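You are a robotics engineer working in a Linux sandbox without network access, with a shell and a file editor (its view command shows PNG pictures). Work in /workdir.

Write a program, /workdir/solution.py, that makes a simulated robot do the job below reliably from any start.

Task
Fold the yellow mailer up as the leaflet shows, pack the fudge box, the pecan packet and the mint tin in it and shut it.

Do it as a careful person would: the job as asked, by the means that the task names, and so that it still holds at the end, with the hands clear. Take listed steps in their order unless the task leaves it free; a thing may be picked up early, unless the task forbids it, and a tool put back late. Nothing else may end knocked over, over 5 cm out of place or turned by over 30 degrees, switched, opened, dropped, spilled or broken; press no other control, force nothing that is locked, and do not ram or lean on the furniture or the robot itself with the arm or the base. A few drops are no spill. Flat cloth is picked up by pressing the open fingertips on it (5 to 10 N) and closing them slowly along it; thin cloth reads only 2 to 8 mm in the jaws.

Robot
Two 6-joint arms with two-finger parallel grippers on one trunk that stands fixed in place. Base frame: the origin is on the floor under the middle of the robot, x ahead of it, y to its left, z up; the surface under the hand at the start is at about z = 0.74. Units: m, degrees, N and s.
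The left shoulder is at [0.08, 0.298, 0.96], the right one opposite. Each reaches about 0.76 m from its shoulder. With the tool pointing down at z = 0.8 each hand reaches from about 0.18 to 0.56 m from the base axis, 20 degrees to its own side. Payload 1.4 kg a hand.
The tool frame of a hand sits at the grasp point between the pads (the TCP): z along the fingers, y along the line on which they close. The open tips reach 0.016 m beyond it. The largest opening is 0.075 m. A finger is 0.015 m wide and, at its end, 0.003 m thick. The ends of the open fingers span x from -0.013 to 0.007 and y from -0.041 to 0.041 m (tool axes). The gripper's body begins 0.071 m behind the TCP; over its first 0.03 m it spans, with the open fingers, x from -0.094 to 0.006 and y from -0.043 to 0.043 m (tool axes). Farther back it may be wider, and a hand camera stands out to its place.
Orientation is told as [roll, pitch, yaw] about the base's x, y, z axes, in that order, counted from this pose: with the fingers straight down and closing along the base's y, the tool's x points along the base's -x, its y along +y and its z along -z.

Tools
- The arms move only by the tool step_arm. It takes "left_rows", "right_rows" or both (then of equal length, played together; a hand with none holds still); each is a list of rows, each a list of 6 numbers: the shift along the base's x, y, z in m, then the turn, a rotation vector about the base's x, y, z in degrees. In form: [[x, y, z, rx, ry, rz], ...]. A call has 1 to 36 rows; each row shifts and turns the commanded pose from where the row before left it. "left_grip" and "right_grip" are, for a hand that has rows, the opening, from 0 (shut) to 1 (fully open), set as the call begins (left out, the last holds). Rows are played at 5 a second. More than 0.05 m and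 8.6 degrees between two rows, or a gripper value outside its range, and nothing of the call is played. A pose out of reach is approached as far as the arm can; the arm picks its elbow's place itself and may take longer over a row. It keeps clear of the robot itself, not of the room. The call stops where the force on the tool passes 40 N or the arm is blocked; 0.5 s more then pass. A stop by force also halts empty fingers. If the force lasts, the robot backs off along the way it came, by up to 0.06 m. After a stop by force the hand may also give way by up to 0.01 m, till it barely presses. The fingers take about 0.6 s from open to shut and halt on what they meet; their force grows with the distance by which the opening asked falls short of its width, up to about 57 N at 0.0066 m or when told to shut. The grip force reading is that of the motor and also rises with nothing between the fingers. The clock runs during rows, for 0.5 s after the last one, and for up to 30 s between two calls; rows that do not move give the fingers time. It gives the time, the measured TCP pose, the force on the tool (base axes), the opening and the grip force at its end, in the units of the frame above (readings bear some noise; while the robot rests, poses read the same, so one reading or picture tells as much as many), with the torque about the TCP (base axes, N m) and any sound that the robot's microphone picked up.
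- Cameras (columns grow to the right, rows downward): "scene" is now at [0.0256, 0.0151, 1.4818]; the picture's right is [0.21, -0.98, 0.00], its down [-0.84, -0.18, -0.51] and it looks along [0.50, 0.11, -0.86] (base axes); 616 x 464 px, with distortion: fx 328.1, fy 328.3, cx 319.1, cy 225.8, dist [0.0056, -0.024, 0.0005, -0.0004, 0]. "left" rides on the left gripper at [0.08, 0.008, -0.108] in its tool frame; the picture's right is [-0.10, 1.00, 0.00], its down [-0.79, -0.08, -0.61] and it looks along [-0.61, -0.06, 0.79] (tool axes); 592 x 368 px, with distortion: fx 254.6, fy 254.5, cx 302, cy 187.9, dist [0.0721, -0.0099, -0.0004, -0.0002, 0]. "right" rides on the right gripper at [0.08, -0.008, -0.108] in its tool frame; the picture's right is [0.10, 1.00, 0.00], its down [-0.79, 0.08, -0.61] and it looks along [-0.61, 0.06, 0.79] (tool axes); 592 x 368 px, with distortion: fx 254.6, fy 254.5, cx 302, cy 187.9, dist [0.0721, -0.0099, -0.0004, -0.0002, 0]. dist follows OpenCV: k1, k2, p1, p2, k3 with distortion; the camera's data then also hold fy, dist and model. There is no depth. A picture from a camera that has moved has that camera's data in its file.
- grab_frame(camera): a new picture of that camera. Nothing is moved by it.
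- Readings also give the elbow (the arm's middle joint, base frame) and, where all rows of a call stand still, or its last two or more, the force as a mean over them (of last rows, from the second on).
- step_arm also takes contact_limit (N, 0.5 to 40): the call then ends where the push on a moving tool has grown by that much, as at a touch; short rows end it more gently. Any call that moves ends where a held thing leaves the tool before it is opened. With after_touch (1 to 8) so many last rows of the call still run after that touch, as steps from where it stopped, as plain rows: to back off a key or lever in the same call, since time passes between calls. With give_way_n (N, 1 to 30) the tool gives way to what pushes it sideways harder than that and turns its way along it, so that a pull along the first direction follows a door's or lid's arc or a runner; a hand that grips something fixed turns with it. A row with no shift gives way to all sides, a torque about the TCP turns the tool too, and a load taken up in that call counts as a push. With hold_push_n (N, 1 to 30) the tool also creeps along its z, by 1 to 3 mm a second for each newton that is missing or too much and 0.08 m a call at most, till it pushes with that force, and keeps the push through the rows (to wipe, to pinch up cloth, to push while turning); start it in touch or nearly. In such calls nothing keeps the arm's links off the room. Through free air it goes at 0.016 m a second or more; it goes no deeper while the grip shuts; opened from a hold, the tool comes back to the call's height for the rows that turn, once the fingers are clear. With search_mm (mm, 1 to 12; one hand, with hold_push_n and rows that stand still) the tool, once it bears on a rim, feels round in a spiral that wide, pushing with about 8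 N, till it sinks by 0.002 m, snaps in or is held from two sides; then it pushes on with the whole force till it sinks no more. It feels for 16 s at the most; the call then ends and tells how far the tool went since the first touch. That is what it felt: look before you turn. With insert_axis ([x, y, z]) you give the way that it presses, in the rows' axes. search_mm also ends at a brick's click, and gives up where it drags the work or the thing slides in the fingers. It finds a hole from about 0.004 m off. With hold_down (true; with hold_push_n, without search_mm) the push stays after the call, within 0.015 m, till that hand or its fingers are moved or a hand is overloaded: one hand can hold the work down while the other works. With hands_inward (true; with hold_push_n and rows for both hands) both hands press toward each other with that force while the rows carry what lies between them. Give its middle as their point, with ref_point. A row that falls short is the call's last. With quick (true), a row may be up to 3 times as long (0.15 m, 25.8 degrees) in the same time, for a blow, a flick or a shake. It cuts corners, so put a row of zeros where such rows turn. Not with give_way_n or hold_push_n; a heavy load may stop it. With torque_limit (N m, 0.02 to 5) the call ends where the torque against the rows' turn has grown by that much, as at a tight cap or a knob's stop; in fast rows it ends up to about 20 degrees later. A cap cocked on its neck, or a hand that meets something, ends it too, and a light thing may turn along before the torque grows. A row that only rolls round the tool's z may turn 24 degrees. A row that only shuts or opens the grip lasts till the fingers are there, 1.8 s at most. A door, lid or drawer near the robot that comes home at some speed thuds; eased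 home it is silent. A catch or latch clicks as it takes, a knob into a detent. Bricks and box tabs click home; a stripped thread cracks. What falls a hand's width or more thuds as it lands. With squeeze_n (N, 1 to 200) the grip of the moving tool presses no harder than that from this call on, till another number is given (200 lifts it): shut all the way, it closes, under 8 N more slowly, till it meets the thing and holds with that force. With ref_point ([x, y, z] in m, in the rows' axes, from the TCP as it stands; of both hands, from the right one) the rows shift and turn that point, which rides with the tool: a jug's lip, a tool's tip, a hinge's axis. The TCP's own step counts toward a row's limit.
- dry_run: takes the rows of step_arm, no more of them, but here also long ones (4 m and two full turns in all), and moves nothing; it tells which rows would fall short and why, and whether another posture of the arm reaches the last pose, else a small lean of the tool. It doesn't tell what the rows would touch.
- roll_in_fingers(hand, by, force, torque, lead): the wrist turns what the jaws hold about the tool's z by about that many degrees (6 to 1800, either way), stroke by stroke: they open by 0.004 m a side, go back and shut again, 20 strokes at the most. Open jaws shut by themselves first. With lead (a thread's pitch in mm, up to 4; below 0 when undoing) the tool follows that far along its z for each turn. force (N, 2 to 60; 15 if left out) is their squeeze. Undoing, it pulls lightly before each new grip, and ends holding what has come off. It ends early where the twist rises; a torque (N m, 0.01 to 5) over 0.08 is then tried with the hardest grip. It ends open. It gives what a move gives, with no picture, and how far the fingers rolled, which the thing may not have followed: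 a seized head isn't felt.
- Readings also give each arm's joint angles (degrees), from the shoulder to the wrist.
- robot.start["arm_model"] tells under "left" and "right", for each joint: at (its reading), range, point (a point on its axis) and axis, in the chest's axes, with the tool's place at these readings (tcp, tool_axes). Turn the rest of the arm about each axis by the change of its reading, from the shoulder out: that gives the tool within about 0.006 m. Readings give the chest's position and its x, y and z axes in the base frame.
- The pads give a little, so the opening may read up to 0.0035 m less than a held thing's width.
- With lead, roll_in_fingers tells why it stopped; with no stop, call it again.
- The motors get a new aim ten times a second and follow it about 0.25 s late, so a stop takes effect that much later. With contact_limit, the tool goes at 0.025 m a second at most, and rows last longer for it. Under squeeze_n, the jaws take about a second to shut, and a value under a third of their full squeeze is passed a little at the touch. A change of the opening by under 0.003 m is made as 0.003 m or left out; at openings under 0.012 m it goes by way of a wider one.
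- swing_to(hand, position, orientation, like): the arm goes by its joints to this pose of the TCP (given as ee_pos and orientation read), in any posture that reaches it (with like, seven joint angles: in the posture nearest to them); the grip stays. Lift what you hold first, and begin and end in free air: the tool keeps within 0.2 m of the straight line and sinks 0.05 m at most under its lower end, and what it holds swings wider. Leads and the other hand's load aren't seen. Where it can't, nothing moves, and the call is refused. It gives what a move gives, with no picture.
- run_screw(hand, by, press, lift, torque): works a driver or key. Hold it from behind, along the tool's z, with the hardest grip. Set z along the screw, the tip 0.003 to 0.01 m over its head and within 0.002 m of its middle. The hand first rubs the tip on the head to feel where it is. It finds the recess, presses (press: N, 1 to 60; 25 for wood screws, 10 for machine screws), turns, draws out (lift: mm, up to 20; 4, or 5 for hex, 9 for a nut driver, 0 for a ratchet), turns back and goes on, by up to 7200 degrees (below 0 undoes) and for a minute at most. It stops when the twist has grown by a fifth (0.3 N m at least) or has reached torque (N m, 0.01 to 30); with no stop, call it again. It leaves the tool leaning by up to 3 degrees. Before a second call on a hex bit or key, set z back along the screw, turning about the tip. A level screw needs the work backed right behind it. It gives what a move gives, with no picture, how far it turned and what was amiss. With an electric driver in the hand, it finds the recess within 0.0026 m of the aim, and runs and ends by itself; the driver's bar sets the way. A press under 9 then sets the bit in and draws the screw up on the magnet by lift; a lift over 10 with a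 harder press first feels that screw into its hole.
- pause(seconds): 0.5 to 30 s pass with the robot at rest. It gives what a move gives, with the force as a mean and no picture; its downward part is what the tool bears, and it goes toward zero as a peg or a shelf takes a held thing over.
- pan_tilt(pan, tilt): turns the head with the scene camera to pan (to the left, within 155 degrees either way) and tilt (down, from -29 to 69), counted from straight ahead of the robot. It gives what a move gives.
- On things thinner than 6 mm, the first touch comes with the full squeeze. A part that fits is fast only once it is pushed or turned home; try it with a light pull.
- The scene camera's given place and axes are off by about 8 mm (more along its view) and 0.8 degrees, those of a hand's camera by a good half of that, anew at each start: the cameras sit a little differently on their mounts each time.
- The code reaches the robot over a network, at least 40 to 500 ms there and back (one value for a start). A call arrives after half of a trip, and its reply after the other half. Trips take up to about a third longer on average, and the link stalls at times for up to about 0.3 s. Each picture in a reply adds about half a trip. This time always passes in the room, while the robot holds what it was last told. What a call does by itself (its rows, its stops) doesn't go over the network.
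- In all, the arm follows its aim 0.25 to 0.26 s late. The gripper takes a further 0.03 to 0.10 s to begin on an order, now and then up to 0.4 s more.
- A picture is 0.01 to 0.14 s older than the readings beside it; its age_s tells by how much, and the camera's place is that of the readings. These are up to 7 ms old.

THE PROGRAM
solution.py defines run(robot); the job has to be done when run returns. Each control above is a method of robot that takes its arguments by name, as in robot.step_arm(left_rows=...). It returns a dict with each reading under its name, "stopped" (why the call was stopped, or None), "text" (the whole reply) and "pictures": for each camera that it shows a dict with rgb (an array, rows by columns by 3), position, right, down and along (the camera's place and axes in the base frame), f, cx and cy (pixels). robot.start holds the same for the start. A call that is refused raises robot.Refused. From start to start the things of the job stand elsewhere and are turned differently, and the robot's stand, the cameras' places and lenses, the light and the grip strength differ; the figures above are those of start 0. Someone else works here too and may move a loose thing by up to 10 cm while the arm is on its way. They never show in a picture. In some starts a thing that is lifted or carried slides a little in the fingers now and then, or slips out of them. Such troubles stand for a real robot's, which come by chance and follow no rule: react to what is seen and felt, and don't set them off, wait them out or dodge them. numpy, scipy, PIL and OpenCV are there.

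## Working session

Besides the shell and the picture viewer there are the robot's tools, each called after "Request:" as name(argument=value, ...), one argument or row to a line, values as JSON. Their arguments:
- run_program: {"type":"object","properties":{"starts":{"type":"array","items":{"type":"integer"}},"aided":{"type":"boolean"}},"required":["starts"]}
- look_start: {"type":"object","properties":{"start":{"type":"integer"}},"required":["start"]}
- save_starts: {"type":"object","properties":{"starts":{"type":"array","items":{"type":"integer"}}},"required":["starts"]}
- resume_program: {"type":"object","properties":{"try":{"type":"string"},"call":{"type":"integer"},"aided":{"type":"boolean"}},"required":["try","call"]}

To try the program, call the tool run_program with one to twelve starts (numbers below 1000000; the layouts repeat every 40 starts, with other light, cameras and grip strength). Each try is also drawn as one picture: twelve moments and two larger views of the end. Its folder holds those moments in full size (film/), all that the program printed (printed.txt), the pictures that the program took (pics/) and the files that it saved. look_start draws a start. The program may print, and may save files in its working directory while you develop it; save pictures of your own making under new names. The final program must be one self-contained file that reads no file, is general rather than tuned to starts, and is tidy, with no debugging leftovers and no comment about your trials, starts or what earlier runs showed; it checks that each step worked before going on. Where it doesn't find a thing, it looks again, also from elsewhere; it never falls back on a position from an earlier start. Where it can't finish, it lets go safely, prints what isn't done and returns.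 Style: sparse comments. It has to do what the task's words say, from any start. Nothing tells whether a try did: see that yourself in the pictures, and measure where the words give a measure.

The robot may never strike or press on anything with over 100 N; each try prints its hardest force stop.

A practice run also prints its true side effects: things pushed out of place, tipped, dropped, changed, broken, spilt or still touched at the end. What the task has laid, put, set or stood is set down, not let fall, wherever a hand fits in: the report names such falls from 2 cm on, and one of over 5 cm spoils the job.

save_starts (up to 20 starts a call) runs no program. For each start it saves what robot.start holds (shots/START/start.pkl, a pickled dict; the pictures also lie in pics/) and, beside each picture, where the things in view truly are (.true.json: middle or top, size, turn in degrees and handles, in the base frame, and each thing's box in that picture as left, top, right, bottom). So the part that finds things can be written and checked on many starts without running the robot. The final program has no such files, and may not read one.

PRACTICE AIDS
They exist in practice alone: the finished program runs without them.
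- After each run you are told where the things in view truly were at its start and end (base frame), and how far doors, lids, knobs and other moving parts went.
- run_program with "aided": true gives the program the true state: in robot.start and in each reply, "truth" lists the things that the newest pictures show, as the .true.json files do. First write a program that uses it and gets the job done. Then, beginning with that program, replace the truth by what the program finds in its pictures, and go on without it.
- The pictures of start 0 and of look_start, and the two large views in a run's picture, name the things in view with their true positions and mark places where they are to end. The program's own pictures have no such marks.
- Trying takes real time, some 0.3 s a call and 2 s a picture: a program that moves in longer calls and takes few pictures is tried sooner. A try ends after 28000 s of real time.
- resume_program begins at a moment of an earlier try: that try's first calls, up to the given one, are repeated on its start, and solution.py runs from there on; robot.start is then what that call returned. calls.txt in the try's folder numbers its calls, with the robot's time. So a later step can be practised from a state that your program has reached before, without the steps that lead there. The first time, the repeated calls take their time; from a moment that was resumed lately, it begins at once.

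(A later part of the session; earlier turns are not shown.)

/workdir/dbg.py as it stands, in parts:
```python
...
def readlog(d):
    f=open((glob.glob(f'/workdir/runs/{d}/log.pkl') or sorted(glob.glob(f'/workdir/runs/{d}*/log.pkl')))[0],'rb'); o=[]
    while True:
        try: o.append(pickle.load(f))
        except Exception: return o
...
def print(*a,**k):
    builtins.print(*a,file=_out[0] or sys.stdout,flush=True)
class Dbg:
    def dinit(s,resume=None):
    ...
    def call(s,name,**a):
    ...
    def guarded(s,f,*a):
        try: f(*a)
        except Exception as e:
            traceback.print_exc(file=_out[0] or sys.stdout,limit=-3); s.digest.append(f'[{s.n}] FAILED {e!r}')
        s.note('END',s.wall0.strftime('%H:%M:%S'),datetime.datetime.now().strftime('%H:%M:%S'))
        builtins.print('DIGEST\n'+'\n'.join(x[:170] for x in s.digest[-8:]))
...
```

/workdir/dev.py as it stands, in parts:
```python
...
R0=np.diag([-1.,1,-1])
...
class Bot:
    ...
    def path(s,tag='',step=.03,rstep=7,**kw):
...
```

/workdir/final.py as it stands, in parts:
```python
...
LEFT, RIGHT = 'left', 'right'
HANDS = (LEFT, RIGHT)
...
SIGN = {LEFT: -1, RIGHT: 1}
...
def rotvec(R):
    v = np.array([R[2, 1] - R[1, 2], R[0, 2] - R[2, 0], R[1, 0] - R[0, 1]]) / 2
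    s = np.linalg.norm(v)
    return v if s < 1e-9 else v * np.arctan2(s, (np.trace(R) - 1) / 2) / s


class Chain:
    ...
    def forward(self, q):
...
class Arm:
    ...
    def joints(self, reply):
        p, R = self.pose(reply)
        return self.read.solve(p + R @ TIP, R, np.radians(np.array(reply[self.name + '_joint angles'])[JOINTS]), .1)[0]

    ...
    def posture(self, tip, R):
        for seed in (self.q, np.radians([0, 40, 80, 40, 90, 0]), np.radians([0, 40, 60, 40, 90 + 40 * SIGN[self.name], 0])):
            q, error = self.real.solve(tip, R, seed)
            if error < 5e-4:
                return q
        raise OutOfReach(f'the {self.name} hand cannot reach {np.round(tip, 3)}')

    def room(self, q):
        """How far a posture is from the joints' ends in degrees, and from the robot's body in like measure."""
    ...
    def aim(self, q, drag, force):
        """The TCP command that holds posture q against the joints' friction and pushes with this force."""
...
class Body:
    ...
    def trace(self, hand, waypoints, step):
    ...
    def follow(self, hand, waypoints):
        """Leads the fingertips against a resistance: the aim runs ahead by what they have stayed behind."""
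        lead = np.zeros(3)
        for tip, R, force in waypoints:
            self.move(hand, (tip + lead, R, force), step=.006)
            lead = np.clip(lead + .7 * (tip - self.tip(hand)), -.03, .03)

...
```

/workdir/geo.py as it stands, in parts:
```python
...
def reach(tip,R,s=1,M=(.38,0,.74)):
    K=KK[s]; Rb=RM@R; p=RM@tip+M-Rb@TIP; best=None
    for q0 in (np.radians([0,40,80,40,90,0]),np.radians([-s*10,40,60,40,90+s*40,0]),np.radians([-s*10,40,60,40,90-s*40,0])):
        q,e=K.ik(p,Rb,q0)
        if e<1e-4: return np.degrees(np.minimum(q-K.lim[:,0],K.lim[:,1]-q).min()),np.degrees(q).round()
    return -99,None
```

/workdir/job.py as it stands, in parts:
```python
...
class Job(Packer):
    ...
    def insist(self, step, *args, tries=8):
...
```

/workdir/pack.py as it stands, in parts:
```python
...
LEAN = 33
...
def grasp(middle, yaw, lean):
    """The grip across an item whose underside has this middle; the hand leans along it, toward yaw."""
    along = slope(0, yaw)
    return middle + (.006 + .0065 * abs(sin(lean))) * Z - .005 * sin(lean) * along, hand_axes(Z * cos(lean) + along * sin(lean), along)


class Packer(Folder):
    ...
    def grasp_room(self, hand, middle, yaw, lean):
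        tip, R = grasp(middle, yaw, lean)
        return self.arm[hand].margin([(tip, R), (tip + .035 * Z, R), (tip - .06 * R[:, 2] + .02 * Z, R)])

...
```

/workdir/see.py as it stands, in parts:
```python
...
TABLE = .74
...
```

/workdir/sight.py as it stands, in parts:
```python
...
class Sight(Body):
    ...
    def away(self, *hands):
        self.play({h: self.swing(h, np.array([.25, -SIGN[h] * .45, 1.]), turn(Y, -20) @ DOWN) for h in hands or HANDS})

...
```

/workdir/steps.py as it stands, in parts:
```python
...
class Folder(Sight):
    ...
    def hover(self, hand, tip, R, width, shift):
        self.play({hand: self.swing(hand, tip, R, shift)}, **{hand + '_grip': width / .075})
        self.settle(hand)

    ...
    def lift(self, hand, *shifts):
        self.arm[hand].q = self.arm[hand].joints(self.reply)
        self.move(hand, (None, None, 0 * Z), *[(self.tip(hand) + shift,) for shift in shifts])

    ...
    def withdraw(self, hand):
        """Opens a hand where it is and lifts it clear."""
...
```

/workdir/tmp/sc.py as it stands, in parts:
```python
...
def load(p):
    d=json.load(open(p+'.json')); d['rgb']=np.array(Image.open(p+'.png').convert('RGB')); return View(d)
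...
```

```bash
cd /workdir; cat full.py; cat dev.py; cat dbg.py | head -120; cat sight.py; head -c 1500 runs/136_start4011/pics/563_left.json
```

```text
import sys; sys.path.insert(0,'/workdir')
from dbg import *
from job import *
class B(Dbg,Job): pass
def run(robot):
    b=B(robot); b.dinit(); b.guarded(b.work)
import numpy as np, time, json, pickle, os
from scipy.spatial.transform import Rotation as Rot
np.set_printoptions(precision=4,suppress=True,linewidth=200)
R0=np.diag([-1.,1,-1])
H=('left','right')
def ori2R(o): return Rot.from_euler('xyz',o,degrees=True).as_matrix()@R0
def R2ori(R): return Rot.from_matrix(R@R0).as_euler('xyz',degrees=True)
def rv(R): return Rot.from_matrix(R).as_rotvec(degrees=True)
def rot(axis,deg): return Rot.from_rotvec(np.array(axis,float)/np.linalg.norm(axis)*np.radians(deg)).as_matrix()
X,Y,Z=np.eye(3)
TIP=np.array([-0.002,0,0.016])
SH={'front wall':'F','back wall':'B','left front ear':'lfe','right front ear':'rfe','left back ear':'lbe','right back ear':'rbe','left outer wall':'lo','left wall top':'lt','left inner wall':'li','right outer wall':'ro','right wall top':'rt','right inner wall':'ri','lid':'L','left lid wing':'lw','right lid wing':'rw','tuck flap':'T'}
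def tsum(r):
    s=''
    T={t['name']:t for t in r.get('truth',[])}
    m=T.get('yellow mailer')
    if m: s+=f"M{m['centre']} y{m['yaw']:.0f} t{m['tilt']} "
    if m:
        c=np.array(m['centre']); Rm=rot(Z,m['yaw'])
        for side,sg in (('left',-1),('right',1)):
            for w,e in (('back',1),('front',-1)):
                t=T.get(f'yellow mailer {side} {w} ear')
                if t and f'yellow mailer {w} wall' not in T:
                    a=Rm.T@t['axis']*-sg*e; T[f'yellow mailer {w} wall']=dict(now=np.degrees(np.arctan2(a[2],e*a[1])))
            t=T.get(f'yellow mailer {side} inner wall'); o=T.get(f'yellow mailer {side} outer wall')
            if t and o and f'yellow mailer {side} wall top' not in T:
                d=Rm.T@(np.array(t['centre'])-t['pivot']); T[f'yellow mailer {side} wall top']=dict(now=(np.degrees(np.arctan2(d[2],sg*d[0]))-t['now']-o['now']+90)%360-90)
    for n,k in SH.items():
        t=T.get('yellow mailer '+n)
        if t and abs(t['now'])>=1: s+=f"{k}={t['now']:.{1 if k[1:] in ('o','t','i') and t['now']>60 else 0}f} "
    return s
from kin import *
def readlog(d):
    import glob
    f=open(glob.glob(f'/workdir/runs/{d}*/log.pkl')[0],'rb'); o=[]
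    while True:
        try: o.append(pickle.load(f))
        except EOFError: return o
class Bot:
    def __init__(s,robot,resume=None):
        s.r=robot; s.last=robot.start; s.n=0
        s.cmd={h:s.pose(h) for h in H}
        s.log=open('log.pkl','wb')
        if resume:
            for e in readlog(resume[0]):
                if e['n']<=resume[1]: s.cmd=e['cmd']; s.K=e['K']; s.n=e['n']; s.last=e['r']; pickle.dump(e,s.log)
            s.n=resume[1]
        else: s.K={h:Kin(robot.start,h) for h in H}; s.rec(None)
    def rec(s,args):
        pickle.dump(dict(n=s.n,cmd=s.cmd,K=s.K,args=args,r={k:v for k,v in s.last.items() if k!='pictures'}),s.log); s.log.flush()
    def q(s,h): return np.radians(np.array(s.last[h+'_joint angles'])[J])
    def pose(s,h): return [np.array(s.last[h+'_ee_pos']),ori2R(s.last[h+'_orientation'])]
    def tip(s,h,t=TIP):
        p,R=s.pose(h); return p+R@t
    def ctip(s,h,t=TIP):
        p,R=s.cmd[h]; return p+R@t
    def show(s,tag,hs=H):
        r=s.last
        o=f"[{s.n}] {tag} "
        for h in hs:
            o+=f"{h[0]}tip{np.round(s.tip(h)*1000,1)} d{np.round((s.ctip(h)-s.tip(h))*1000,1)} F{r[h+'_force']} "
        ex=[l for l in r['text'].split('\n') if not l.startswith(('time','left_','right_','chest','head','left joints','right joints'))]
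        print(o,'|',tsum(r),'|',' '.join(ex)[:130])
    def path(s,tag='',step=.03,rstep=7,**kw):
        # kw[h]=list of (tip,R) waypoints
        hs=[h for h in H if h in kw]
        W={h:kw.pop(h) for h in hs}
        for h in hs:
            if isinstance(W[h],tuple): W[h]=[W[h]]
        rows={h:[] for h in hs}
        cur={h:[s.ctip(h),s.cmd[h][1]] for h in hs}
        poses={h:[] for h in hs}
        for i in range(max(len(W[h]) for h in hs)):
            n=1;tg={}
            for h in hs:
                p,R=W[h][min(i,len(W[h])-1)]
                p=cur[h][0] if p is None else np.array(p,float); R=cur[h][1] if R is None else R
                tg[h]=(p,R)
                n=max(n,int(np.ceil(np.linalg.norm(p-cur[h][0])/step)),int(np.ceil(np.linalg.norm(rv(R@cur[h][1].T))/rstep)))
            for h in hs:
                p,R=tg[h]; w=rv(R@cur[h][1].T)
                for k in range(1,n+1):
                    Rk=Rot.from_rotvec(w*k/n,degrees=True).as_matrix()@cur[h][1]
                    poses[h].append((cur[h][0]+(p-cur[h][0])*k/n-Rk@TIP,Rk))
                cur[h]=[p,R]
        N=len(poses[hs[0]])
        for h in hs:
            q=s.q(h)
            for p,R in poses[h]:
                q,e=s.K[h].ik(p,R,q)
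                if e>1e-3: raise RuntimeError(f'unreachable {tag} {h} {p} {np.degrees(q)}')
        for a in range(0,N,36):
            args=dict(kw); prev={h:[s.cmd[h]]+poses[h][a:a+36] for h in hs}
            for h in hs:
                rr=[]
                for p,R in poses[h][a:a+36]:
                    rr.append([float(x) for x in list(p-s.cmd[h][0])+list(rv(R@s.cmd[h][1].T))]); s.cmd[h]=[p,R]
                args[h+'_rows']=rr
            s.last=s.r.step_arm(**args); s.n+=1
            if s.last['stopped']:
                import re
                k=int(re.search(r'row (\d+)',s.last['stopped']).group(1))
                for h in hs:
                    (p0,Ra),(p1,Rb)=prev[h][k-1],prev[h][k]; d=p1-p0
                    if d@d>1e-10:
                        u=(s.pose(h)[0]-p0)@d/(d@d); s.cmd[h]=[p0+u*d,Rot.from_rotvec(rv(Rb@Ra.T)*np.clip(u,0,1),degrees=True).as_matrix()@Ra]
                    else: s.cmd[h]=[p0,Ra]
                s.rec(args); break
            s.rec(args)
        s.show(tag,hs)
        return s.last
    def settle(s,h,p,R=None,it=2,tag='settle'):
        for i in range(it):
            e=np.array(p)-s.tip(h)
            Rc=s.cmd[h][1]
            if R is not None: Rc=R@s.pose(h)[1].T@Rc
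            if np.linalg.norm(e)<.001: break
            s.path(tag,**{h:(s.ctip(h)+e,Rc)})
    def pic(s,c):
        r=s.r.grab_frame(camera=c); s.n+=1
        if 'truth' in r: print(f'[{s.n}] pic',c,tsum(r))
        return r['pictures'][c]
    def pause(s,t):
        s.last=s.r.pause(seconds=t); s.n+=1; s.rec('pause'); s.show('pause',())
import sys,pickle,glob,os,time,traceback,datetime
from core import *
from dev import tsum,SH
np.set_printoptions(precision=4,suppress=True,linewidth=200)
def readlog(d):
    f=open((glob.glob(f'/workdir/runs/{d}/log.pkl') or sorted(glob.glob(f'/workdir/runs/{d}*/log.pkl')))[0],'rb'); o=[]
    while True:
        try: o.append(pickle.load(f))
        except Exception: return o
_out=[None]
import builtins
def print(*a,**k):
    builtins.print(*a,file=_out[0] or sys.stdout,flush=True)
class Dbg:
    def dinit(s,resume=None):
        s.n=0; s.log=open('log.pkl','wb'); s.fake=type(s.robot).__name__=='Fake'; s.digest=[]; s.wall0=datetime.datetime.now()
        if not s.fake: _out[0]=open('dbg.txt','w')
        if isinstance(resume,list):
            def gap(r):
                e=[e for e in readlog(r[0]) if e['n']<=r[1]][-1]['d']
                return np.abs(np.array(e['start']['chest position'])-s.robot.start['chest position']).sum()*1e3+sum(np.abs(np.array(e['reply'][h+'_ee_pos'])-s.robot.start[h+'_ee_pos']).sum()*1e3 for h in HANDS)+abs(e['reply']['time']-s.robot.start['time'])/20
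            resume=min(resume,key=gap); print('resumed',resume)
        if resume:
            L=readlog(resume[0]); last=[e for e in L if e['n']<=resume[1] and e['name']!='state' or e['n']==resume[1] and len(resume)>2 and e['args']==resume[2]][-1]
            last=[e for e in L if e['n']<=resume[1]][-1] if len(resume)==2 else last
            pickle.dump(last,s.log)
            s.__dict__.update(last['d']); s.n=resume[1]; s.digest=[]
            b=glob.glob(f'/workdir/runs/{resume[0]}*/backdrop.pkl')
            if b: s.backdrop=pickle.load(open(b[0],'rb')); pickle.dump(s.backdrop,open('backdrop.pkl','wb'))
            if s.fake:
                for h in HANDS: s.robot.c[h]=list(s.arm[h].command); s.robot.q[h]=s.arm[h].q
    def dump(s,name='state',a=None):
        d={k:v for k,v in s.__dict__.items() if k not in('robot','log','n','fake','backdrop','digest','wall0','left_to_do') and not callable(v)}; d['reply']={k:v for k,v in s.reply.items() if k not in('pictures','arm_model')}
        pickle.dump(dict(n=s.n,name=name,args=a,d=d),s.log); s.log.flush()
    def call(s,name,**a):
        r=super().call(name,**a); s.n+=1
        s.dump(name,a)
        if name=='grab_frame' and not s.fake:
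            p=r['pictures'][a['camera']]; pickle.dump(p,open(f"p{s.n:03d}_{a['camera']}.pkl",'wb'))
        ex=' '.join(l for l in r['text'].split('\n') if not l.startswith(('time','left_','right_','chest','head','left joints','right joints')))
        ex=re.sub(r'stops so far: \d+(, the hardest at \d+ N)?','',ex)
        if ex.strip() and name!='grab_frame': print(f'  <{s.n}>',ex[:200])
        return r
    def say(s,tag,*hs):
        o=f'[{s.n}] {tag} '
        for h in hs:
            t=s.tip(h); e=s.arm[h].place()[0]-t; F=np.array(s.reply[h+'_force'])
            if hasattr(s,'R'): t,e,F=s.R.T@(t-s.t),s.R.T@e,s.R.T@F
            o+=f'{h[0]}{np.round(t*1e3).astype(int)} e{np.round(e*1e3).astype(int)} F{np.round(F).astype(int)} w{s.reply[h+"_grip_width"]*1e3:.1f}/{s.reply[h+"_gripper_force"]:.0f} '.replace('  ',' ').replace('  ',' ').replace('[ ','[')
        print(o,'|',tsum(s.reply)); s.dump()
    def truthpose(s):
        for t in s.reply.get('truth',[]):
            if t['name']=='yellow mailer': return np.array([*t['centre'][:2],.74]),turn(Z,t['yaw'])
    def surveyed(s):
        s.gauge=(np.zeros(3),np.eye(3))
        if s.truthpose(): t,R=s.truthpose(); G=s.R@R.T; s.gauge=(s.t-G@t,G); s.note('SURVEY gauge',(s.t-t)*1e3,np.degrees(rotvec(G))[2:],'foot',s.foot[:,:2].ravel())
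        pickle.dump(s.backdrop,open('backdrop.pkl','wb'))
    def note(s,*a):
        o=f"[{s.n}] {s.reply.get('time',0):.0f}s "+' '.join(str(np.round(np.array(x,float),2) if isinstance(x,(tuple,np.ndarray)) else x) for x in a); print(o); s.dump('state',str(a[0]))
        if a[0] in('TROUBLE','END'): s.digest.append(o+' | '+tsum(s.reply))
    def seen(s,shape,share):
        o=f'[{s.n}] see q{share:.2f} '
        if s.truthpose() and hasattr(s,'gauge'):
            t,R=s.truthpose(); t,R=s.gauge[0]+s.gauge[1]@t,s.gauge[1]@R
            e=R.T@(shape.t-t)*1e3; a=wrap(shape.yaw-np.degrees(np.arctan2(R[1,0],R[0,0]))); o+=f'err({e[0]:.1f},{e[1]:.1f},{a:.1f}) '
            if np.linalg.norm(e)+2*abs(a)>9: s.digest.append(o)
        o+=f'moved {np.linalg.norm(shape.t-s.t)*1e3:.0f}/{wrap(shape.yaw-s.yaw()):.0f} '+' '.join(f'{SHORT[n]}~{shape.angles[n]:.0f}' for n,d in s.doubts.items() if d>5)
        print(o,'|',tsum(s.reply))
    def seen_item(s,name,score,middle,yaw):
        o=f'[{s.n}] item {name} {score:.2f} {middle[:2].round(3)} {yaw:.0f}'
        for t in s.reply.get('truth',[]):
            if t['name']==name: o+=f" err{np.round((middle-s.gauge[0]-s.gauge[1]@t['centre'])[:2]*1e3)} {wrap(yaw-t['yaw'],180):.0f} tilt {t['tilt']}"
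        print(o)
    def guarded(s,f,*a):
        try: f(*a)
        except Exception as e:
            traceback.print_exc(file=_out[0] or sys.stdout,limit=-3); s.digest.append(f'[{s.n}] FAILED {e!r}')
        s.note('END',s.wall0.strftime('%H:%M:%S'),datetime.datetime.now().strftime('%H:%M:%S'))
        builtins.print('DIGEST\n'+'\n'.join(x[:170] for x in s.digest[-8:]))
NAMES={'front wall':'front','back wall':'back','lid':'lid','tuck flap':'flap'}
for h in HANDS: NAMES.update({f'{h} front ear':f'{h} front ear',f'{h} back ear':f'{h} back ear',f'{h} outer wall':f'{h} wall',f'{h} wall top':f'{h} rim',f'{h} inner wall':f'{h} liner',f'{h} lid wing':f'{h} wing'})
SHORT={v:SH[k] for k,v in NAMES.items()}
def where(s): return '>'.join(f.name for f in traceback.extract_tb(sys.exc_info()[2])[2:])
Dbg.where=where
def rest_of_work(s,first):
    real=s.insist; on=[False]
    def insist(step,*a,**k):
        on[0]|=(step.__name__,*a)[:len(first.split())]==tuple(first.split())
        if on[0]: return real(step,*a,**k)
    s.insist=insist; s.surveyed=lambda:None; call=s.call; s.call=lambda n,**k: call(n,**k) if n!='pan_tilt' else None
    s.work(); del s.insist,s.surveyed,s.call
Dbg.rest_of_work=rest_of_work
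from see import *

VANTAGES = (55, 90, 180, .13), (75, 150, 120, .1), (55, 135, 230, .11), (70, 110, 70, .11), (40, 80, 170, .14)


def apart(shape, t, yaw):
    """How far, in mm, the mailer's flaps lie from where that place and turn would have them."""
    return np.linalg.norm(shape.t - t) / MM + 2 * abs(wrap(shape.yaw - yaw))


def hand_axes(back, camera):
    """Tool axes from the direction fingertip to wrist and the side on which the camera is to be."""
    z = -unit(back)
    x = unit(camera - z * (z @ camera))
    return np.array([x, np.cross(z, x), z]).T


def slope(elevation, azimuth):
    return np.array([cos(elevation) * cos(azimuth), cos(elevation) * sin(azimuth), sin(elevation)])


def vantage(target, back, camera, distance):
    """A pose from which a hand's camera sees the target past the fingertips."""
    R = hand_axes(back, camera)
    return target - distance * R @ unit([-.082, 0, .124]), R


class Sight(Body):
    """Keeps the mailer's frame (t, R), and fits the arms and cameras to pictures of the flat blank."""

    def __init__(self, robot):
        super().__init__(robot)
        self.start = {key: robot.start[key] for key in ('arm_model', 'chest axes', 'chest position')}
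        self.error = {h: np.zeros(18) for h in HANDS}
        self.scene_error, self.backdrop = (np.zeros(3), np.eye(3)), 0
        self.angles, self.doubts = dict.fromkeys(PANELS, 0.), {}

    def mount(self, hand, error):
        """A hand camera's place and axes, seen from the fingertips."""
        s = -SIGN[hand]
        along = unit([-.609, -.06 * s, .791])
        right = unit(np.cross([-.787, -.078 * s, -.612], along))
        return [.08, .0078 * s, -.1083] - TIP + error[12:15], rotation(error[15:]) @ np.array([right, np.cross(along, right), along]).T

    def look(self, camera):
        return self.view(camera, self.call('grab_frame', camera=camera)['pictures'][camera])

    def view(self, camera, picture):
        view = View(picture)
        if camera == 'scene':
            view.p, view.R = view.p + self.scene_error[0], self.scene_error[1] @ view.R
            view.hidden |= self.backdrop
            for hand in HANDS:
                (tip, R), elbow = self.felt(hand), np.array(self.reply[hand + '_elbow'])
                view.hide_hand(tip, R, self.reply[hand + '_grip_width'], 4)
                for limb in ((self.arm[hand].real.points[0], elbow, .075), (elbow, tip + R @ [-.04, 0, -.25], .07), (tip + R @ [-.04, 0, -.13], tip + R @ [-.06, 0, -.22], .08),
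                             (tip + R @ [0, 0, -.128], tip + R @ [.083, 0, -.128], .028)):
                    view.hide_limb(*limb)
            return view
        arm = self.arm[camera]
        place, axes = self.mount(camera, np.zeros(18))
        view.q = arm.read.solve(view.p - view.R @ axes.T @ place, view.R @ axes.T, arm.joints(self.reply), .1)[0]
        view.tip, view.tool = arm.place(view.q)
        place, axes = self.mount(camera, self.error[camera])
        view.p, view.R = view.tip + view.tool @ place, view.tool @ axes
        return view

    def note_backdrop(self, view, leaflet):
        """Keeps which pixels tell nothing of the mailer: the robot's chest, and yellow things beyond the work."""
        x, y = np.meshgrid(*map(np.arange, view.hidden.shape[::-1]))
        ground = view.on_plane(np.stack([x, y], -1), TABLE).reshape(*x.shape, 3)
        beyond = ((ground - leaflet[0]) @ unit(np.cross(leaflet[1] - leaflet[0], Z)) > .008) | (abs(ground[..., 1]) > .58)
        self.backdrop = cv2.dilate(np.uint8(beyond & (view.share > .33)), np.ones((5, 5))) | (ground[..., 0] < .21)

    def away(self, *hands):
        self.play({h: self.swing(h, np.array([.25, -SIGN[h] * .45, 1.]), turn(Y, -20) @ DOWN) for h in hands or HANDS})

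    def shoot(self, hand):
        view, width = self.look(hand), self.reply[hand + '_grip_width']
        corners = [np.array([.0065, s * (width / 2 + .001), 0]) for s in ((-1, 1) if width > .01 else (0,))]
        tips = [(corner, view.apex(view.project(view.tip + view.tool @ corner))) for corner in corners]
        view.hide_hand(view.tip, view.tool, width)
        t, yaw, _ = find_blank(view, self.t, 48, self.yaw() + np.arange(-8, 9, 2))
        fits = (copy(view), t, turn(Z, yaw)), (copy(view), self.t, self.R)
        share, view, t, R = max(((place_camera(*fit), *fit) for fit in fits), key=lambda fit: fit[0])
        if share > .65:
            return dict(hand=hand, q=view.q, p=R.T @ (view.p - t), R=R.T @ view.R, lens=(view.K, view.dist), tips=[tip for tip in tips if tip[1] is not None])

    def yaw(self):
        return np.degrees(np.arctan2(self.R[1, 0], self.R[0, 0]))

    def adjust(self, shots, seen_from_above):
        """Fits the arms' errors and the blank's place to the hand cameras' shots."""
        spread = np.r_[[.035] * 6, [.003] * 3, [.009] * 3, [.007] * 3, [.008] * 3]
        lens = View.__new__(View)

        def unpack(x):
            return dict(zip(HANDS, x[:36].reshape(2, 18) * spread)), seen_from_above.t + np.r_[.02 * x[36:38], 0], turn(Z, seen_from_above.yaw + 3 * x[38])

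        def residuals(x):
            errors, t, R = unpack(x)
            chains, parts = {h: Chain(self.start, h, errors[h][:12]) for h in HANDS}, [x / 1.5]
            for shot in shots:
                tip, tool = chains[shot['hand']].forward(shot['q'])[:2]
                (lens.p, lens.R), (lens.K, lens.dist) = self.mount(shot['hand'], errors[shot['hand']]), shot['lens']
                seen = R @ shot['R'] @ lens.R.T
                parts += [(t + R @ shot['p'] - seen @ lens.p - tip) / .002, rotvec(seen @ tool.T) / .008]
                parts += [(lens.project(corner) - pixel) / .7 for corner, pixel in shot['tips']]
            return np.concatenate(parts)
        self.error, self.t, self.R = unpack(least_squares(residuals, np.zeros(39), 5))
        for h in HANDS:
            self.arm[h].real = Chain(self.start, h, self.error[h][:12])

    def survey(self):
        """Finds the flat blank and the leaflet from above, then fits both arms and all cameras to the blank."""
        self.away()
        scene = self.look('scene')
        t, yaw, share = find_blank(scene, (.42, 0), 320, range(0, 360, 4))
        if share < .65:
            raise Trouble('the flat mailer is not in sight')
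        blank, shots = Shape(scene, t, yaw, self.angles).fitted(self.angles, {}), []
        self.t, self.R = blank.t, turn(Z, blank.yaw)
        self.align(scene)
        for hand in HANDS:
            s = -SIGN[hand]
            for elevation, azimuth, camera, distance in VANTAGES:
                for pull in (0, .04, .08, .12):
                    target = self.t + self.R @ [0, .02, 0] + pull * unit((self.arm[hand].real.points[0] - self.t) * [1, 1, 0])
                    try:
                        self.play({hand: self.swing(hand, *vantage(target, slope(elevation, s * azimuth), slope(0, s * camera), distance))}, 3, **{hand + '_grip': 1})
                    except OutOfReach:
                        continue
                    shot = self.shoot(hand)
                    if apart(find_mailer(self.look('scene'), blank.t, blank.yaw, self.angles, {})[0], blank.t, blank.yaw) > 12:
                        raise Moved('the mailer has moved')
                    if shot:
                        shots.append(shot)
                        self.adjust(shots, blank)
                    break
            self.away(hand)
            if sum(shot['hand'] == hand for shot in shots) < 2:
                raise Trouble(f'the {hand} camera does not see the mailer')
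        scene = self.look('scene')
        if apart(find_mailer(scene, blank.t, blank.yaw, self.angles, {})[0], blank.t, blank.yaw) > 4:
            raise Moved('the mailer has moved')
        self.align(scene)
        self.surveyed()

    def align(self, scene):
        """Fits the scene camera to the blank, and finds the leaflet with it."""
        place_camera(scene, self.t, self.R, (.01, .025))
        self.scene_error = scene.p - scene.told[0], scene.R @ scene.told[1].T
        score, foot = find_leaflet(scene)
        if score < .8:
            raise Trouble('the leaflet is not in sight')
        self.foot, self.edge = foot, foot[:, 0].mean() - .46
        self.note_backdrop(scene, foot)

    def expect(self, panel, angle, doubt=3):
        self.angles[panel], self.doubts[panel] = angle, doubt

    def glance(self):
        shape, share = find_mailer(self.look('scene'), self.t, self.yaw(), self.angles, self.doubts)
        self.seen(shape, share)
        return shape, share

    def locate(self):
        """Finds the mailer and the angles of its doubtful panels from above; tells how far it is from where it was thought to be."""
        shape, share = self.glance()
        if share < .6:
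            raise Trouble('the mailer does not look as it should')
        moved = apart(shape, self.t, self.yaw())
        self.t, self.R = shape.t, turn(Z, shape.yaw)
        self.angles.update({name: shape.angles[name] for name, doubt in self.doubts.items() if doubt > 5})
        self.doubts = {name: min(doubt, 10) for name, doubt in self.doubts.items()}
        return moved
{"position": [0.1486, 0.5406, 0.8763], "right": [0.8024, 0.5967, 0.009], "down": [0.2068, -0.2921, 0.9337], "along": [0.5598, -0.7474, -0.3578], "f": 254.6, "cx": 302.0, "cy": 187.9, "fy": 254.5, "dist": [0.0721, -0.0099, -0.0004, -0.0002, 0], "model": "radial", "age_s": 0.042}
```

View /workdir/runs/136_start4011/pics/563_left.png

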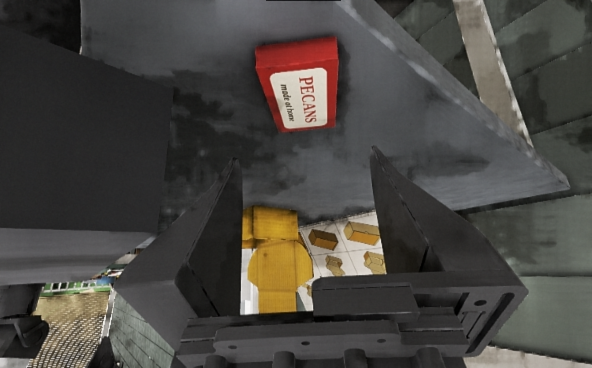

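```bash
cd /workdir; python3 - <<'E'
import pickle,numpy as np
from job import *
np.set_printoptions(precision=3,suppress=True,linewidth=200)
st=pickle.load(open('shots/7011/start.pkl','rb'))
for h in HANDS:
    m=st['arm_model'][h]; print(h,m['at'],m['range'],np.array(m['axis'])[0],m['point'][0])
class R: start=st
j=Job(R())
for h,y,yaw in ((LEFT,.42,134),(RIGHT,-.42,226)):
    for lean in (0,LEAN):
        tip,Rr=grasp(np.array([.249,y,TABLE]),yaw,lean)
        q=j.arm[h].posture(tip,Rr)
        print(h,lean,np.degrees(q),j.arm[h].room(q),j.grasp_room(h,np.array([.249,y,TABLE]),yaw,lean))
E
grep -h "out of reach\|short by" runs/13*/dbg.txt | cut -c1-220 | sed 's/^ *<[0-9]*> *//' | sed 's/[0-9.]\+/N/g' | sort | uniq -c | sort -rn | head -20
```

```text
left [49.7, 27.69, 0.0, 70.08, 81.88, 89.77, 48.86] [[-148.0, 173.0], [-88.0, 118.0], [0.0, 0.0], [2.0, 175.0], [-88.0, 88.0], [2.0, 178.0], [-118.0, 118.0]] [ 0.  0. -1.] [0.06, 0.3, -0.0409]
right [-8.99, 3.05, 0.0, 98.05, 78.94, 89.44, -9.74] [[-148.0, 173.0], [-88.0, 118.0], [0.0, 0.0], [2.0, 175.0], [-88.0, 88.0], [2.0, 178.0], [-118.0, 118.0]] [0. 0. 1.] [0.06, -0.3, -0.0409]
left 0 [-22.355  16.875 143.356  19.763  90.002 -68.359] 19.55075667672499 19.55075667672499
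left 33 [-48.26   15.69  146.48   20.587  57.104 -95.08 ] 18.558570462602674 13.074253657047
right 0 [-22.376  16.884 143.367  19.747  90.001 -68.376] 19.550794418149962 19.550794418149962
right 33 [-48.278  15.701 146.489  20.579  57.104 -95.098] 14.747134075673152 6.40930215759963
```

```bash
cd /workdir; grep -l "1.1 + SIGN" runs/*/solution.py tmp/*.py bak/* old/* -r 2>/dev/null | head; ls -la tmp/final_* bak old | head -40; grep -h "reach\|short" runs/1[0-3]*/dbg.txt | grep "^ *<" | cut -c1-260 | sed 's/^ *<[0-9]*> *//' | sed 's/[0-9.]\+/N/g' | sort | uniq -c | sort -rn | head -20
```

```text
runs/119_start1004/solution.py
runs/119_start1005/solution.py
runs/119_start1006/solution.py
runs/119_start1008/solution.py
runs/119_start1011/solution.py
runs/119_start1012/solution.py
runs/119_start1014/solution.py
runs/119_start1017/solution.py
runs/119_start1020/solution.py
runs/119_start1022/solution.py
-rw-r--r-- 1 agent agent 90615 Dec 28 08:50 tmp/final_119.py
-rw-r--r-- 1 agent agent 91412 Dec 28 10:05 tmp/final_122.py
-rw-r--r-- 1 agent agent 91860 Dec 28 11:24 tmp/final_125.py
-rw-r--r-- 1 agent agent 93811 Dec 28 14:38 tmp/final_134.py

bak:
total 244
drwxr-xr-x  2 agent agent  4096 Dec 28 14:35 .
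drwxr-xr-x 10 agent agent  4096 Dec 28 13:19 ..
-rw-r--r--  1 agent agent 13189 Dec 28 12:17 core.py
-rw-r--r--  1 agent agent 12713 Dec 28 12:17 job.py
-rw-r--r--  1 agent agent 12633 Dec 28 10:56 job_122.py
-rw-r--r--  1 agent agent 12885 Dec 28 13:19 job_129.py
-rw-r--r--  1 agent agent  9721 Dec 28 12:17 pack.py
-rw-r--r--  1 agent agent  9757 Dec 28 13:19 pack_129.py
-rw-r--r--  1 agent agent 17642 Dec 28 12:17 see.py
-rw-r--r--  1 agent agent 17407 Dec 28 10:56 see_122.py
-rw-r--r--  1 agent agent 17754 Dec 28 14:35 see_133.py
-rw-r--r--  1 agent agent  9153 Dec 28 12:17 sight.py
-rw-r--r--  1 agent agent  9020 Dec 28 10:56 sight_122.py
-rw-r--r--  1 agent agent 31992 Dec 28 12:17 steps.py
-rw-r--r--  1 agent agent 31992 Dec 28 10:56 steps_122.py

old:
total 96
drwxr-xr-x  2 agent agent  4096 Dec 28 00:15 .
drwxr-xr-x 10 agent agent  4096 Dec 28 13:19 ..
-rw-r--r--  1 agent agent  7622 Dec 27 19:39 core.py
-rw-r--r--  1 agent agent  1956 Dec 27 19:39 dbg.py
-rw-r--r--  1 agent agent  9746 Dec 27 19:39 see.py
-rw-r--r--  1 agent agent  9746 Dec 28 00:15 see_v1.py
-rw-r--r--  1 agent agent  5776 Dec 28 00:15 sight_v1.py
-rw-r--r--  1 agent agent  1561 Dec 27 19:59 span1.py
-rw-r--r--  1 agent agent  2386 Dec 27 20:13 span2.py
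-rw-r--r--  1 agent agent  4509 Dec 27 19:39 steps.py
-rw-r--r--  1 agent agent  4206 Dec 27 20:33 steps1.py
-rw-r--r--  1 agent agent 20315 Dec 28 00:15 steps_v1.py
     31 left hand out of reach, approached as far as the arm can: row N (row N: the arm would meet the robot's body; short by N m and N degrees)
     28 right hand out of reach, approached as far as the arm can: row N (row N: the arm would meet the robot's body; short by N m and N degrees)
     22 right hand out of reach, approached as far as the arm can: row N (row N: the arm would meet the other arm; short by N m and N degrees)
      3 right hand out of reach, approached as far as the arm can: row N (row N: the arm can't take that pose from this posture; short by N m and N degrees)
      3 left hand out of reach, approached as far as the arm can: row N (row N: the arm would meet the other arm; short by N m and N degrees)
      2 left hand out of reach, approached as far as the arm can: row N (row N: the arm would meet the robot's body; short by N m and N degrees) 
      2 left hand out of reach, approached as far as the arm can: row N (row N: the arm can't take that pose from this posture; short by N m and N degrees)
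      1 right hand out of reach, approached as far as the arm can: row N (row N: the arm would meet the other arm; short by N m and N degrees) 
      1 left hand out of reach, approached as far as the arm can: row N (row N: the arm can't take that pose from this posture; short by N m and N degrees) 
```

```bash
cd /workdir; cat > tmp/body.py <<'E'
import glob,re,sys,pickle
sys.path.insert(0,'/workdir')
from dbg import *
import job
for f in sorted(glob.glob('/workdir/runs/1[0-3]*/dbg.txt')):
    ns=[(int(m[1]),m[2],m[3]) for m in re.finditer(r"<(\d+)> *(left|right) hand out of reach.*?meet the robot's body; (short by [0-9.]+ m and [0-9.]+)",open(f).read())]
    if not ns: continue
    L=readlog(f.split('/')[-2])
    for n,h,s in ns:
        e=[e for e in L if e['n']==n and e['name']!='state'][0]['d']
        arm=e['arm'][h]; q=arm.joints(e['reply'])
        tip,R=arm.read.forward(q)[:2]
        w,c=tip+np.array([(0,0,-.2),(.083,0,-.128)])@R.T
        print(f.split('/')[-2],n,h,s[9:],'q',np.degrees(q).round(),'tip',tip.round(2),'w',w.round(2),'c',c.round(2),'room',round(arm.room(q)),round(arm.room(arm.q)))
E
timeout 400 python3 tmp/body.py
```

```text
104_start11 103 right 0.004 m and 2.0 q [ 64.  33. 109.  37.  92. -40.] tip [ 0.24 -0.01  0.77] w [ 0.23 -0.01  0.97] c [ 0.25 -0.09  0.9 ] room -3 -3
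104_start11 104 right 0.011 m and 5.0 q [ 64.  33. 109.  37.  92. -40.] tip [ 0.24 -0.01  0.77] w [ 0.23 -0.01  0.97] c [ 0.25 -0.09  0.9 ] room -3 6
104_start22 43 right 0.017 m and 0.0 q [  49.   14.  132.   36.   90. -105.] tip [ 0.27 -0.12  0.79] w [ 0.27 -0.12  0.99] c [ 0.35 -0.15  0.92] room -2 -3
104_start22 55 right 0.007 m and 0.0 q [  49.   13.  132.   37.   91. -105.] tip [ 0.27 -0.12  0.79] w [ 0.27 -0.12  0.99] c [ 0.35 -0.16  0.92] room -3 -3
104_start22 67 right 0.004 m and 0.0 q [  49.   13.  132.   37.   91. -105.] tip [ 0.27 -0.12  0.79] w [ 0.27 -0.12  0.99] c [ 0.35 -0.15  0.92] room -3 -3
104_start22 68 right 0.016 m and 0.0 q [  49.   13.  132.   36.   90. -105.] tip [ 0.27 -0.12  0.79] w [ 0.27 -0.12  0.99] c [ 0.35 -0.15  0.92] room -2 -3
104_start22 80 right 0.004 m and 0.0 q [  49.   13.  132.   37.   91. -105.] tip [ 0.27 -0.12  0.79] w [ 0.27 -0.12  0.99] c [ 0.35 -0.16  0.92] room -3 -3
104_start22 81 right 0.017 m and 0.0 q [  49.   13.  132.   36.   91. -105.] tip [ 0.27 -0.12  0.79] w [ 0.27 -0.12  0.99] c [ 0.35 -0.15  0.92] room -2 -3
104_start22 93 right 0.005 m and 0.0 q [  49.   13.  132.   37.   91. -105.] tip [ 0.27 -0.12  0.79] w [ 0.27 -0.12  0.99] c [ 0.34 -0.16  0.92] room -4 -3
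105_start11 46 left 0.004 m and 0.0 q [ 58.  32. 113.  29.  82. -55.] tip [0.26 0.01 0.76] w [0.27 0.04 0.95] c [0.3  0.1  0.87] room 4 3
105_start11 47 left 0.006 m and 0.0 q [ 58.  32. 113.  29.  82. -55.] tip [0.26 0.01 0.76] w [0.27 0.04 0.95] c [0.3  0.1  0.87] room 4 3
105_start11 639 right 0.005 m and 0.0 q [ 41.  -5. 167. -18.  76.  95.] tip [ 0.21 -0.05  0.82] w [ 0.16 -0.17  0.97] c [ 0.12 -0.07  0.94] room -10 -2
105_start11 663 left 0.006 m and 1.0 q [ 68.  28. 103.  61. 131. 105.] tip [0.27 0.03 0.84] w [ 0.16 -0.05  0.99] c [ 0.14 -0.06  0.88] room -12 -9
105_start11 672 left 0.006 m and 1.0 q [ 69.  27. 107.  61. 130. 109.] tip [0.25 0.04 0.84] w [ 0.15 -0.04  0.98] c [ 0.13 -0.05  0.88] room -16 -13
105_start5 503 right 0.004 m and 6.0 q [ 30.  -5. 164. -12.  65.  68.] tip [ 0.22 -0.08  0.82] w [ 0.18 -0.2   0.97] c [ 0.12 -0.12  0.93] room -9 -9
105_start5 527 left 0.009 m and 0.0 q [ 57.  23. 114.  39. 128.  79.] tip [0.32 0.06 0.82] w [0.21 0.   0.98] c [ 0.19 -0.    0.87] room 2 6
105_start5 536 left 0.01 m and 0.0 q [ 57.  24. 113.  40. 129.  80.] tip [0.32 0.06 0.82] w [ 0.21 -0.    0.98] c [ 0.19 -0.01  0.87] room 2 6
105_start8 43 right 0.006 m and 0.0 q [ -0.  -7. 153.  36.  90.  99.] tip [ 0.23 -0.26  0.8 ] w [ 0.24 -0.26  1.  ] c [ 0.25 -0.18  0.92] room 4 3
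105_start8 56 right 0.005 m and 0.0 q [ -0.  -6. 153.  36.  90.  97.] tip [ 0.23 -0.26  0.79] w [ 0.24 -0.26  0.99] c [ 0.25 -0.18  0.92] room 4 3
105_start8 69 right 0.006 m and 0.0 q [ -0.  -6. 153.  35.  90.  98.] tip [ 0.23 -0.26  0.79] w [ 0.24 -0.26  0.99] c [ 0.25 -0.18  0.92] room 4 3
105_start8 82 right 0.003 m and 0.0 q [ -0.  -5. 153.  35.  90.  96.] tip [ 0.23 -0.26  0.79] w [ 0.24 -0.26  0.99] c [ 0.25 -0.18  0.92] room 4 3
105_start8 83 right 0.006 m and 0.0 q [ -0.  -5. 153.  35.  90.  96.] tip [ 0.23 -0.26  0.79] w [ 0.24 -0.26  0.99] c [ 0.25 -0.18  0.92] room 4 3
105_start8 96 right 0.004 m and 0.0 q [  0.  -6. 153.  36.  90.  98.] tip [ 0.23 -0.26  0.79] w [ 0.24 -0.26  0.99] c [ 0.25 -0.18  0.92] room 4 3
105_start8 97 right 0.006 m and 0.0 q [  0.  -6. 153.  36.  90.  98.] tip [ 0.23 -0.26  0.79] w [ 0.24 -0.26  0.99] c [ 0.25 -0.18  0.92] room 4 3
115_start29 10 left 0.003 m and 5.0 q [ 70.  30. 112.   8. 103.  97.] tip [ 0.23 -0.16  0.81] w [ 0.15 -0.08  0.98] c [ 0.11 -0.15  0.9 ] room -13 -14
115_start29 11 left 0.015 m and 7.0 q [ 70.  30. 112.   8. 103.  97.] tip [ 0.23 -0.16  0.81] w [ 0.15 -0.08  0.98] c [ 0.11 -0.15  0.91] room -13 -21
115_start29 12 left 0.019 m and 6.0 q [ 70.  30. 112.   8. 103.  97.] tip [ 0.23 -0.16  0.81] w [ 0.15 -0.08  0.98] c [ 0.11 -0.15  0.91] room -13 -28
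115_start29 26 right 0.002 m and 6.0 q [ 25. -20. 168.   1.  79.  63.] tip [ 0.23 -0.14  0.81] w [ 0.16 -0.22  0.98] c [ 0.12 -0.14  0.91] room -20 -20
115_start33 10 left 0.002 m and 4.0 q [ 53.   4. 152.  -6.  93.  91.] tip [0.23 0.02 0.8 ] w [0.16 0.1  0.98] c [0.12 0.02 0.91] room -9 -10
115_start33 11 left 0.004 m and 7.0 q [ 53.   4. 152.  -6.  93.  91.] tip [0.23 0.02 0.8 ] w [0.16 0.1  0.98] c [0.12 0.02 0.91] room -9 -10
115_start33 12 left 0.019 m and 6.0 q [ 53.   4. 152.  -6.  93.  91.] tip [0.23 0.02 0.8 ] w [0.16 0.1  0.98] c [0.12 0.02 0.91] room -9 -20
115_start33 13 left 0.026 m and 3.0 q [ 53.   4. 152.  -6.  93.  91.] tip [0.23 0.02 0.8 ] w [0.16 0.1  0.98] c [0.12 0.02 0.91] room -9 -31
115_start33 27 right 0.004 m and 7.0 q [ 60.  10. 142.  -4.  99.  91.] tip [0.23 0.03 0.81] w [ 0.15 -0.05  0.98] c [0.11 0.03 0.91] room -12 -14
115_start33 28 right 0.013 m and 6.0 q [ 60.  10. 142.  -4.  99.  91.] tip [0.23 0.03 0.81] w [ 0.15 -0.05  0.98] c [0.11 0.03 0.91] room -12 -23
115_start33 29 right 0.026 m and 6.0 q [ 60.  10. 142.  -4.  99.  91.] tip [0.23 0.03 0.81] w [ 0.15 -0.05  0.98] c [0.11 0.03 0.91] room -12 -32
115_start33 30 right 0.028 m and 3.0 q [ 60.  10. 142.  -4.  99.  92.] tip [0.23 0.03 0.81] w [ 0.15 -0.05  0.98] c [0.11 0.03 0.91] room -12 -41
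116_start39 61 left 0.008 m and 1.0 q [ 22.  22. 128.  62.  66. -56.] tip [0.17 0.21 0.82] w [0.29 0.25 0.97] c [0.22 0.31 0.92] room 15 22
116_start39 62 left 0.009 m and 0.0 q [ 22.  22. 128.  62.  66. -56.] tip [0.17 0.21 0.82] w [0.29 0.25 0.97] c [0.22 0.31 0.92] room 16 22
116_start39 77 left 0.007 m and 1.0 q [ 22.  22. 128.  62.  66. -55.] tip [0.17 0.21 0.82] w [0.29 0.25 0.98] c [0.22 0.31 0.92] room 16 22
116_start39 78 left 0.009 m and 0.0 q [ 22.  22. 128.  62.  66. -55.] tip [0.17 0.21 0.82] w [0.29 0.25 0.98] c [0.22 0.31 0.92] room 15 22
116_start39 93 left 0.008 m and 1.0 q [ 22.  22. 128.  62.  66. -56.] tip [0.17 0.21 0.82] w [0.29 0.25 0.98] c [0.22 0.31 0.92] room 16 22
116_start39 94 left 0.009 m and 0.0 q [ 22.  22. 128.  62.  66. -56.] tip [0.17 0.21 0.82] w [0.29 0.25 0.97] c [0.22 0.31 0.92] room 15 22
116_start39 109 left 0.008 m and 1.0 q [ 22.  22. 128.  62.  66. -55.] tip [0.17 0.21 0.82] w [0.29 0.25 0.97] c [0.22 0.31 0.92] room 15 22
116_start39 110 left 0.01 m and 0.0 q [ 22.  22. 128.  62.  66. -55.] tip [0.17 0.21 0.82] w [0.29 0.25 0.97] c [0.22 0.31 0.92] room 15 22
116_start39 125 left 0.008 m and 1.0 q [ 22.  22. 128.  62.  66. -55.] tip [0.17 0.21 0.82] w [0.29 0.25 0.98] c [0.22 0.31 0.92] room 15 22
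116_start39 126 left 0.01 m and 0.0 q [ 23.  22. 128.  62.  66. -55.] tip [0.17 0.21 0.82] w [0.29 0.25 0.98] c [0.22 0.31 0.92] room 15 22
118_start69 10 left 0.003 m and 4.0 q [ 69.  30. 112.   7. 102.  97.] tip [ 0.23 -0.16  0.81] w [ 0.15 -0.08  0.98] c [ 0.11 -0.15  0.91] room -12 -14
118_start69 11 left 0.004 m and 6.0 q [ 70.  30. 113.   7. 102.  98.] tip [ 0.23 -0.16  0.81] w [ 0.15 -0.08  0.98] c [ 0.11 -0.15  0.91] room -13 -14
118_start69 12 left 0.015 m and 7.0 q [ 70.  30. 112.   7. 102.  99.] tip [ 0.23 -0.16  0.81] w [ 0.15 -0.08  0.98] c [ 0.11 -0.15  0.91] room -13 -21
118_start69 13 left 0.019 m and 5.0 q [ 70.  30. 113.   7. 102.  99.] tip [ 0.23 -0.16  0.81] w [ 0.15 -0.08  0.98] c [ 0.11 -0.15  0.91] room -13 -28
118_start69 14 left 0.023 m and 4.0 q [ 70.  30. 113.   7. 102.  99.] tip [ 0.23 -0.16  0.81] w [ 0.15 -0.08  0.98] c [ 0.11 -0.15  0.91] room -13 -35
118_start69 28 right 0.003 m and 6.0 q [ 25. -20. 168.   1.  79.  64.] tip [ 0.23 -0.14  0.81] w [ 0.16 -0.22  0.98] c [ 0.12 -0.14  0.91] room -19 -20
118_start73 10 left 0.004 m and 7.0 q [ 53.   3. 151.  -4.  93.  88.] tip [0.23 0.02 0.81] w [0.16 0.1  0.98] c [0.12 0.02 0.91] room -9 -9
118_start73 11 left 0.014 m and 5.0 q [ 53.   3. 151.  -4.  93.  88.] tip [0.23 0.02 0.8 ] w [0.16 0.1  0.98] c [0.12 0.02 0.91] room -9 -20
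118_start73 12 left 0.024 m and 4.0 q [ 53.   3. 151.  -4.  93.  88.] tip [0.23 0.02 0.8 ] w [0.16 0.1  0.98] c [0.12 0.02 0.91] room -9 -31
118_start73 26 right 0.004 m and 7.0 q [ 60.  10. 143.  -5.  99.  91.] tip [0.23 0.03 0.81] w [ 0.15 -0.05  0.97] c [0.11 0.03 0.9 ] room -13 -14
118_start73 27 right 0.015 m and 6.0 q [ 60.  10. 143.  -5.  99.  91.] tip [0.23 0.03 0.81] w [ 0.15 -0.05  0.98] c [0.11 0.03 0.9 ] room -13 -23
118_start73 28 right 0.027 m and 6.0 q [ 60.  10. 143.  -5.  99.  91.] tip [0.23 0.03 0.81] w [ 0.15 -0.05  0.98] c [0.11 0.03 0.9 ] room -13 -32
118_start73 29 right 0.029 m and 3.0 q [ 60.  10. 143.  -5.  99.  91.] tip [0.23 0.03 0.81] w [ 0.15 -0.05  0.98] c [0.11 0.03 0.9 ] room -13 -41
129_start3011 444 left 0.018 m and 1.0 q [-31.   4. 149.   7.  73. -40.] tip [0.3  0.41 0.78] w [0.21 0.43 0.96] c [0.17 0.44 0.86] room 9 39
129_start3011 445 left 0.013 m and 1.0 q [-31.   4. 149.   7.  73. -39.] tip [0.3  0.41 0.78] w [0.21 0.43 0.96] c [0.17 0.43 0.86] room 9 9
```

```bash
cd /workdir; cat > solution.py <<'E'
import sys; sys.path.insert(0,'/workdir')
from dbg import *
from job import *
class B(Dbg,Job):
    def test(s):
        s.call('pan_tilt', pan=0, tilt=60)
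        s.insist(s.survey)
        for hand in HANDS:
            sg=-SIGN[hand]
            for x,y,yaw in ((.249,.42,134),(.249,.42,160),(.27,.42,135),(.27,.46,135),(.29,.42,135),(.29,.38,135),(.29,.42,160),(.31,.38,135),(.31,.38,160)):
                m=np.array([x,sg*y,TABLE]); a=sg*yaw
                tip,R=grasp(m,a,LEAN)
                room=s.grasp_room(hand,m,a,LEAN)
                try:
                    if (hand,x,y,yaw)==(LEFT,.249,.42,134):
                        s.hover(hand, tip, R, .075, .02 * Z - .06 * R[:, 2])
                        s.follow(hand, [(tip - gap * R[:, 2], R, 0 * Z) for gap in (.04, .03, .022, 0)])
                        s.lift(hand,.06*Z)
                    else:
                        arm=s.arm[hand]
                        s.hover(hand, tip, R, .075, .02 * Z - .06 * R[:, 2])
                        rows=[]; p0,R0=arm.command
                        for q,f in s.trace(hand,[(tip-.04*R[:,2],R),(tip,R),(tip-.01*Z,R)],.01):
                            p,Rr=arm.aim(q,np.zeros(6),f); rows.append(np.r_[p-p0,np.degrees(rotvec(Rr@R0.T))].tolist()); p0,R0=p,Rr
                        r=s.robot.dry_run(**{hand+'_rows':rows})
                        print('DRY',len(rows),r['text'][:400])
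                    print('OK',hand,x,y,yaw,round(room),np.degrees(s.arm[hand].q).round())
                except Trouble as t:
                    print('FAIL',hand,x,y,yaw,round(room),t,np.degrees(s.arm[hand].q).round())
                    s.withdraw(hand)
            s.away(hand)
def run(robot):
    b=B(robot); b.dinit(); b.guarded(b.test)
E
```

```text
(no output)
```

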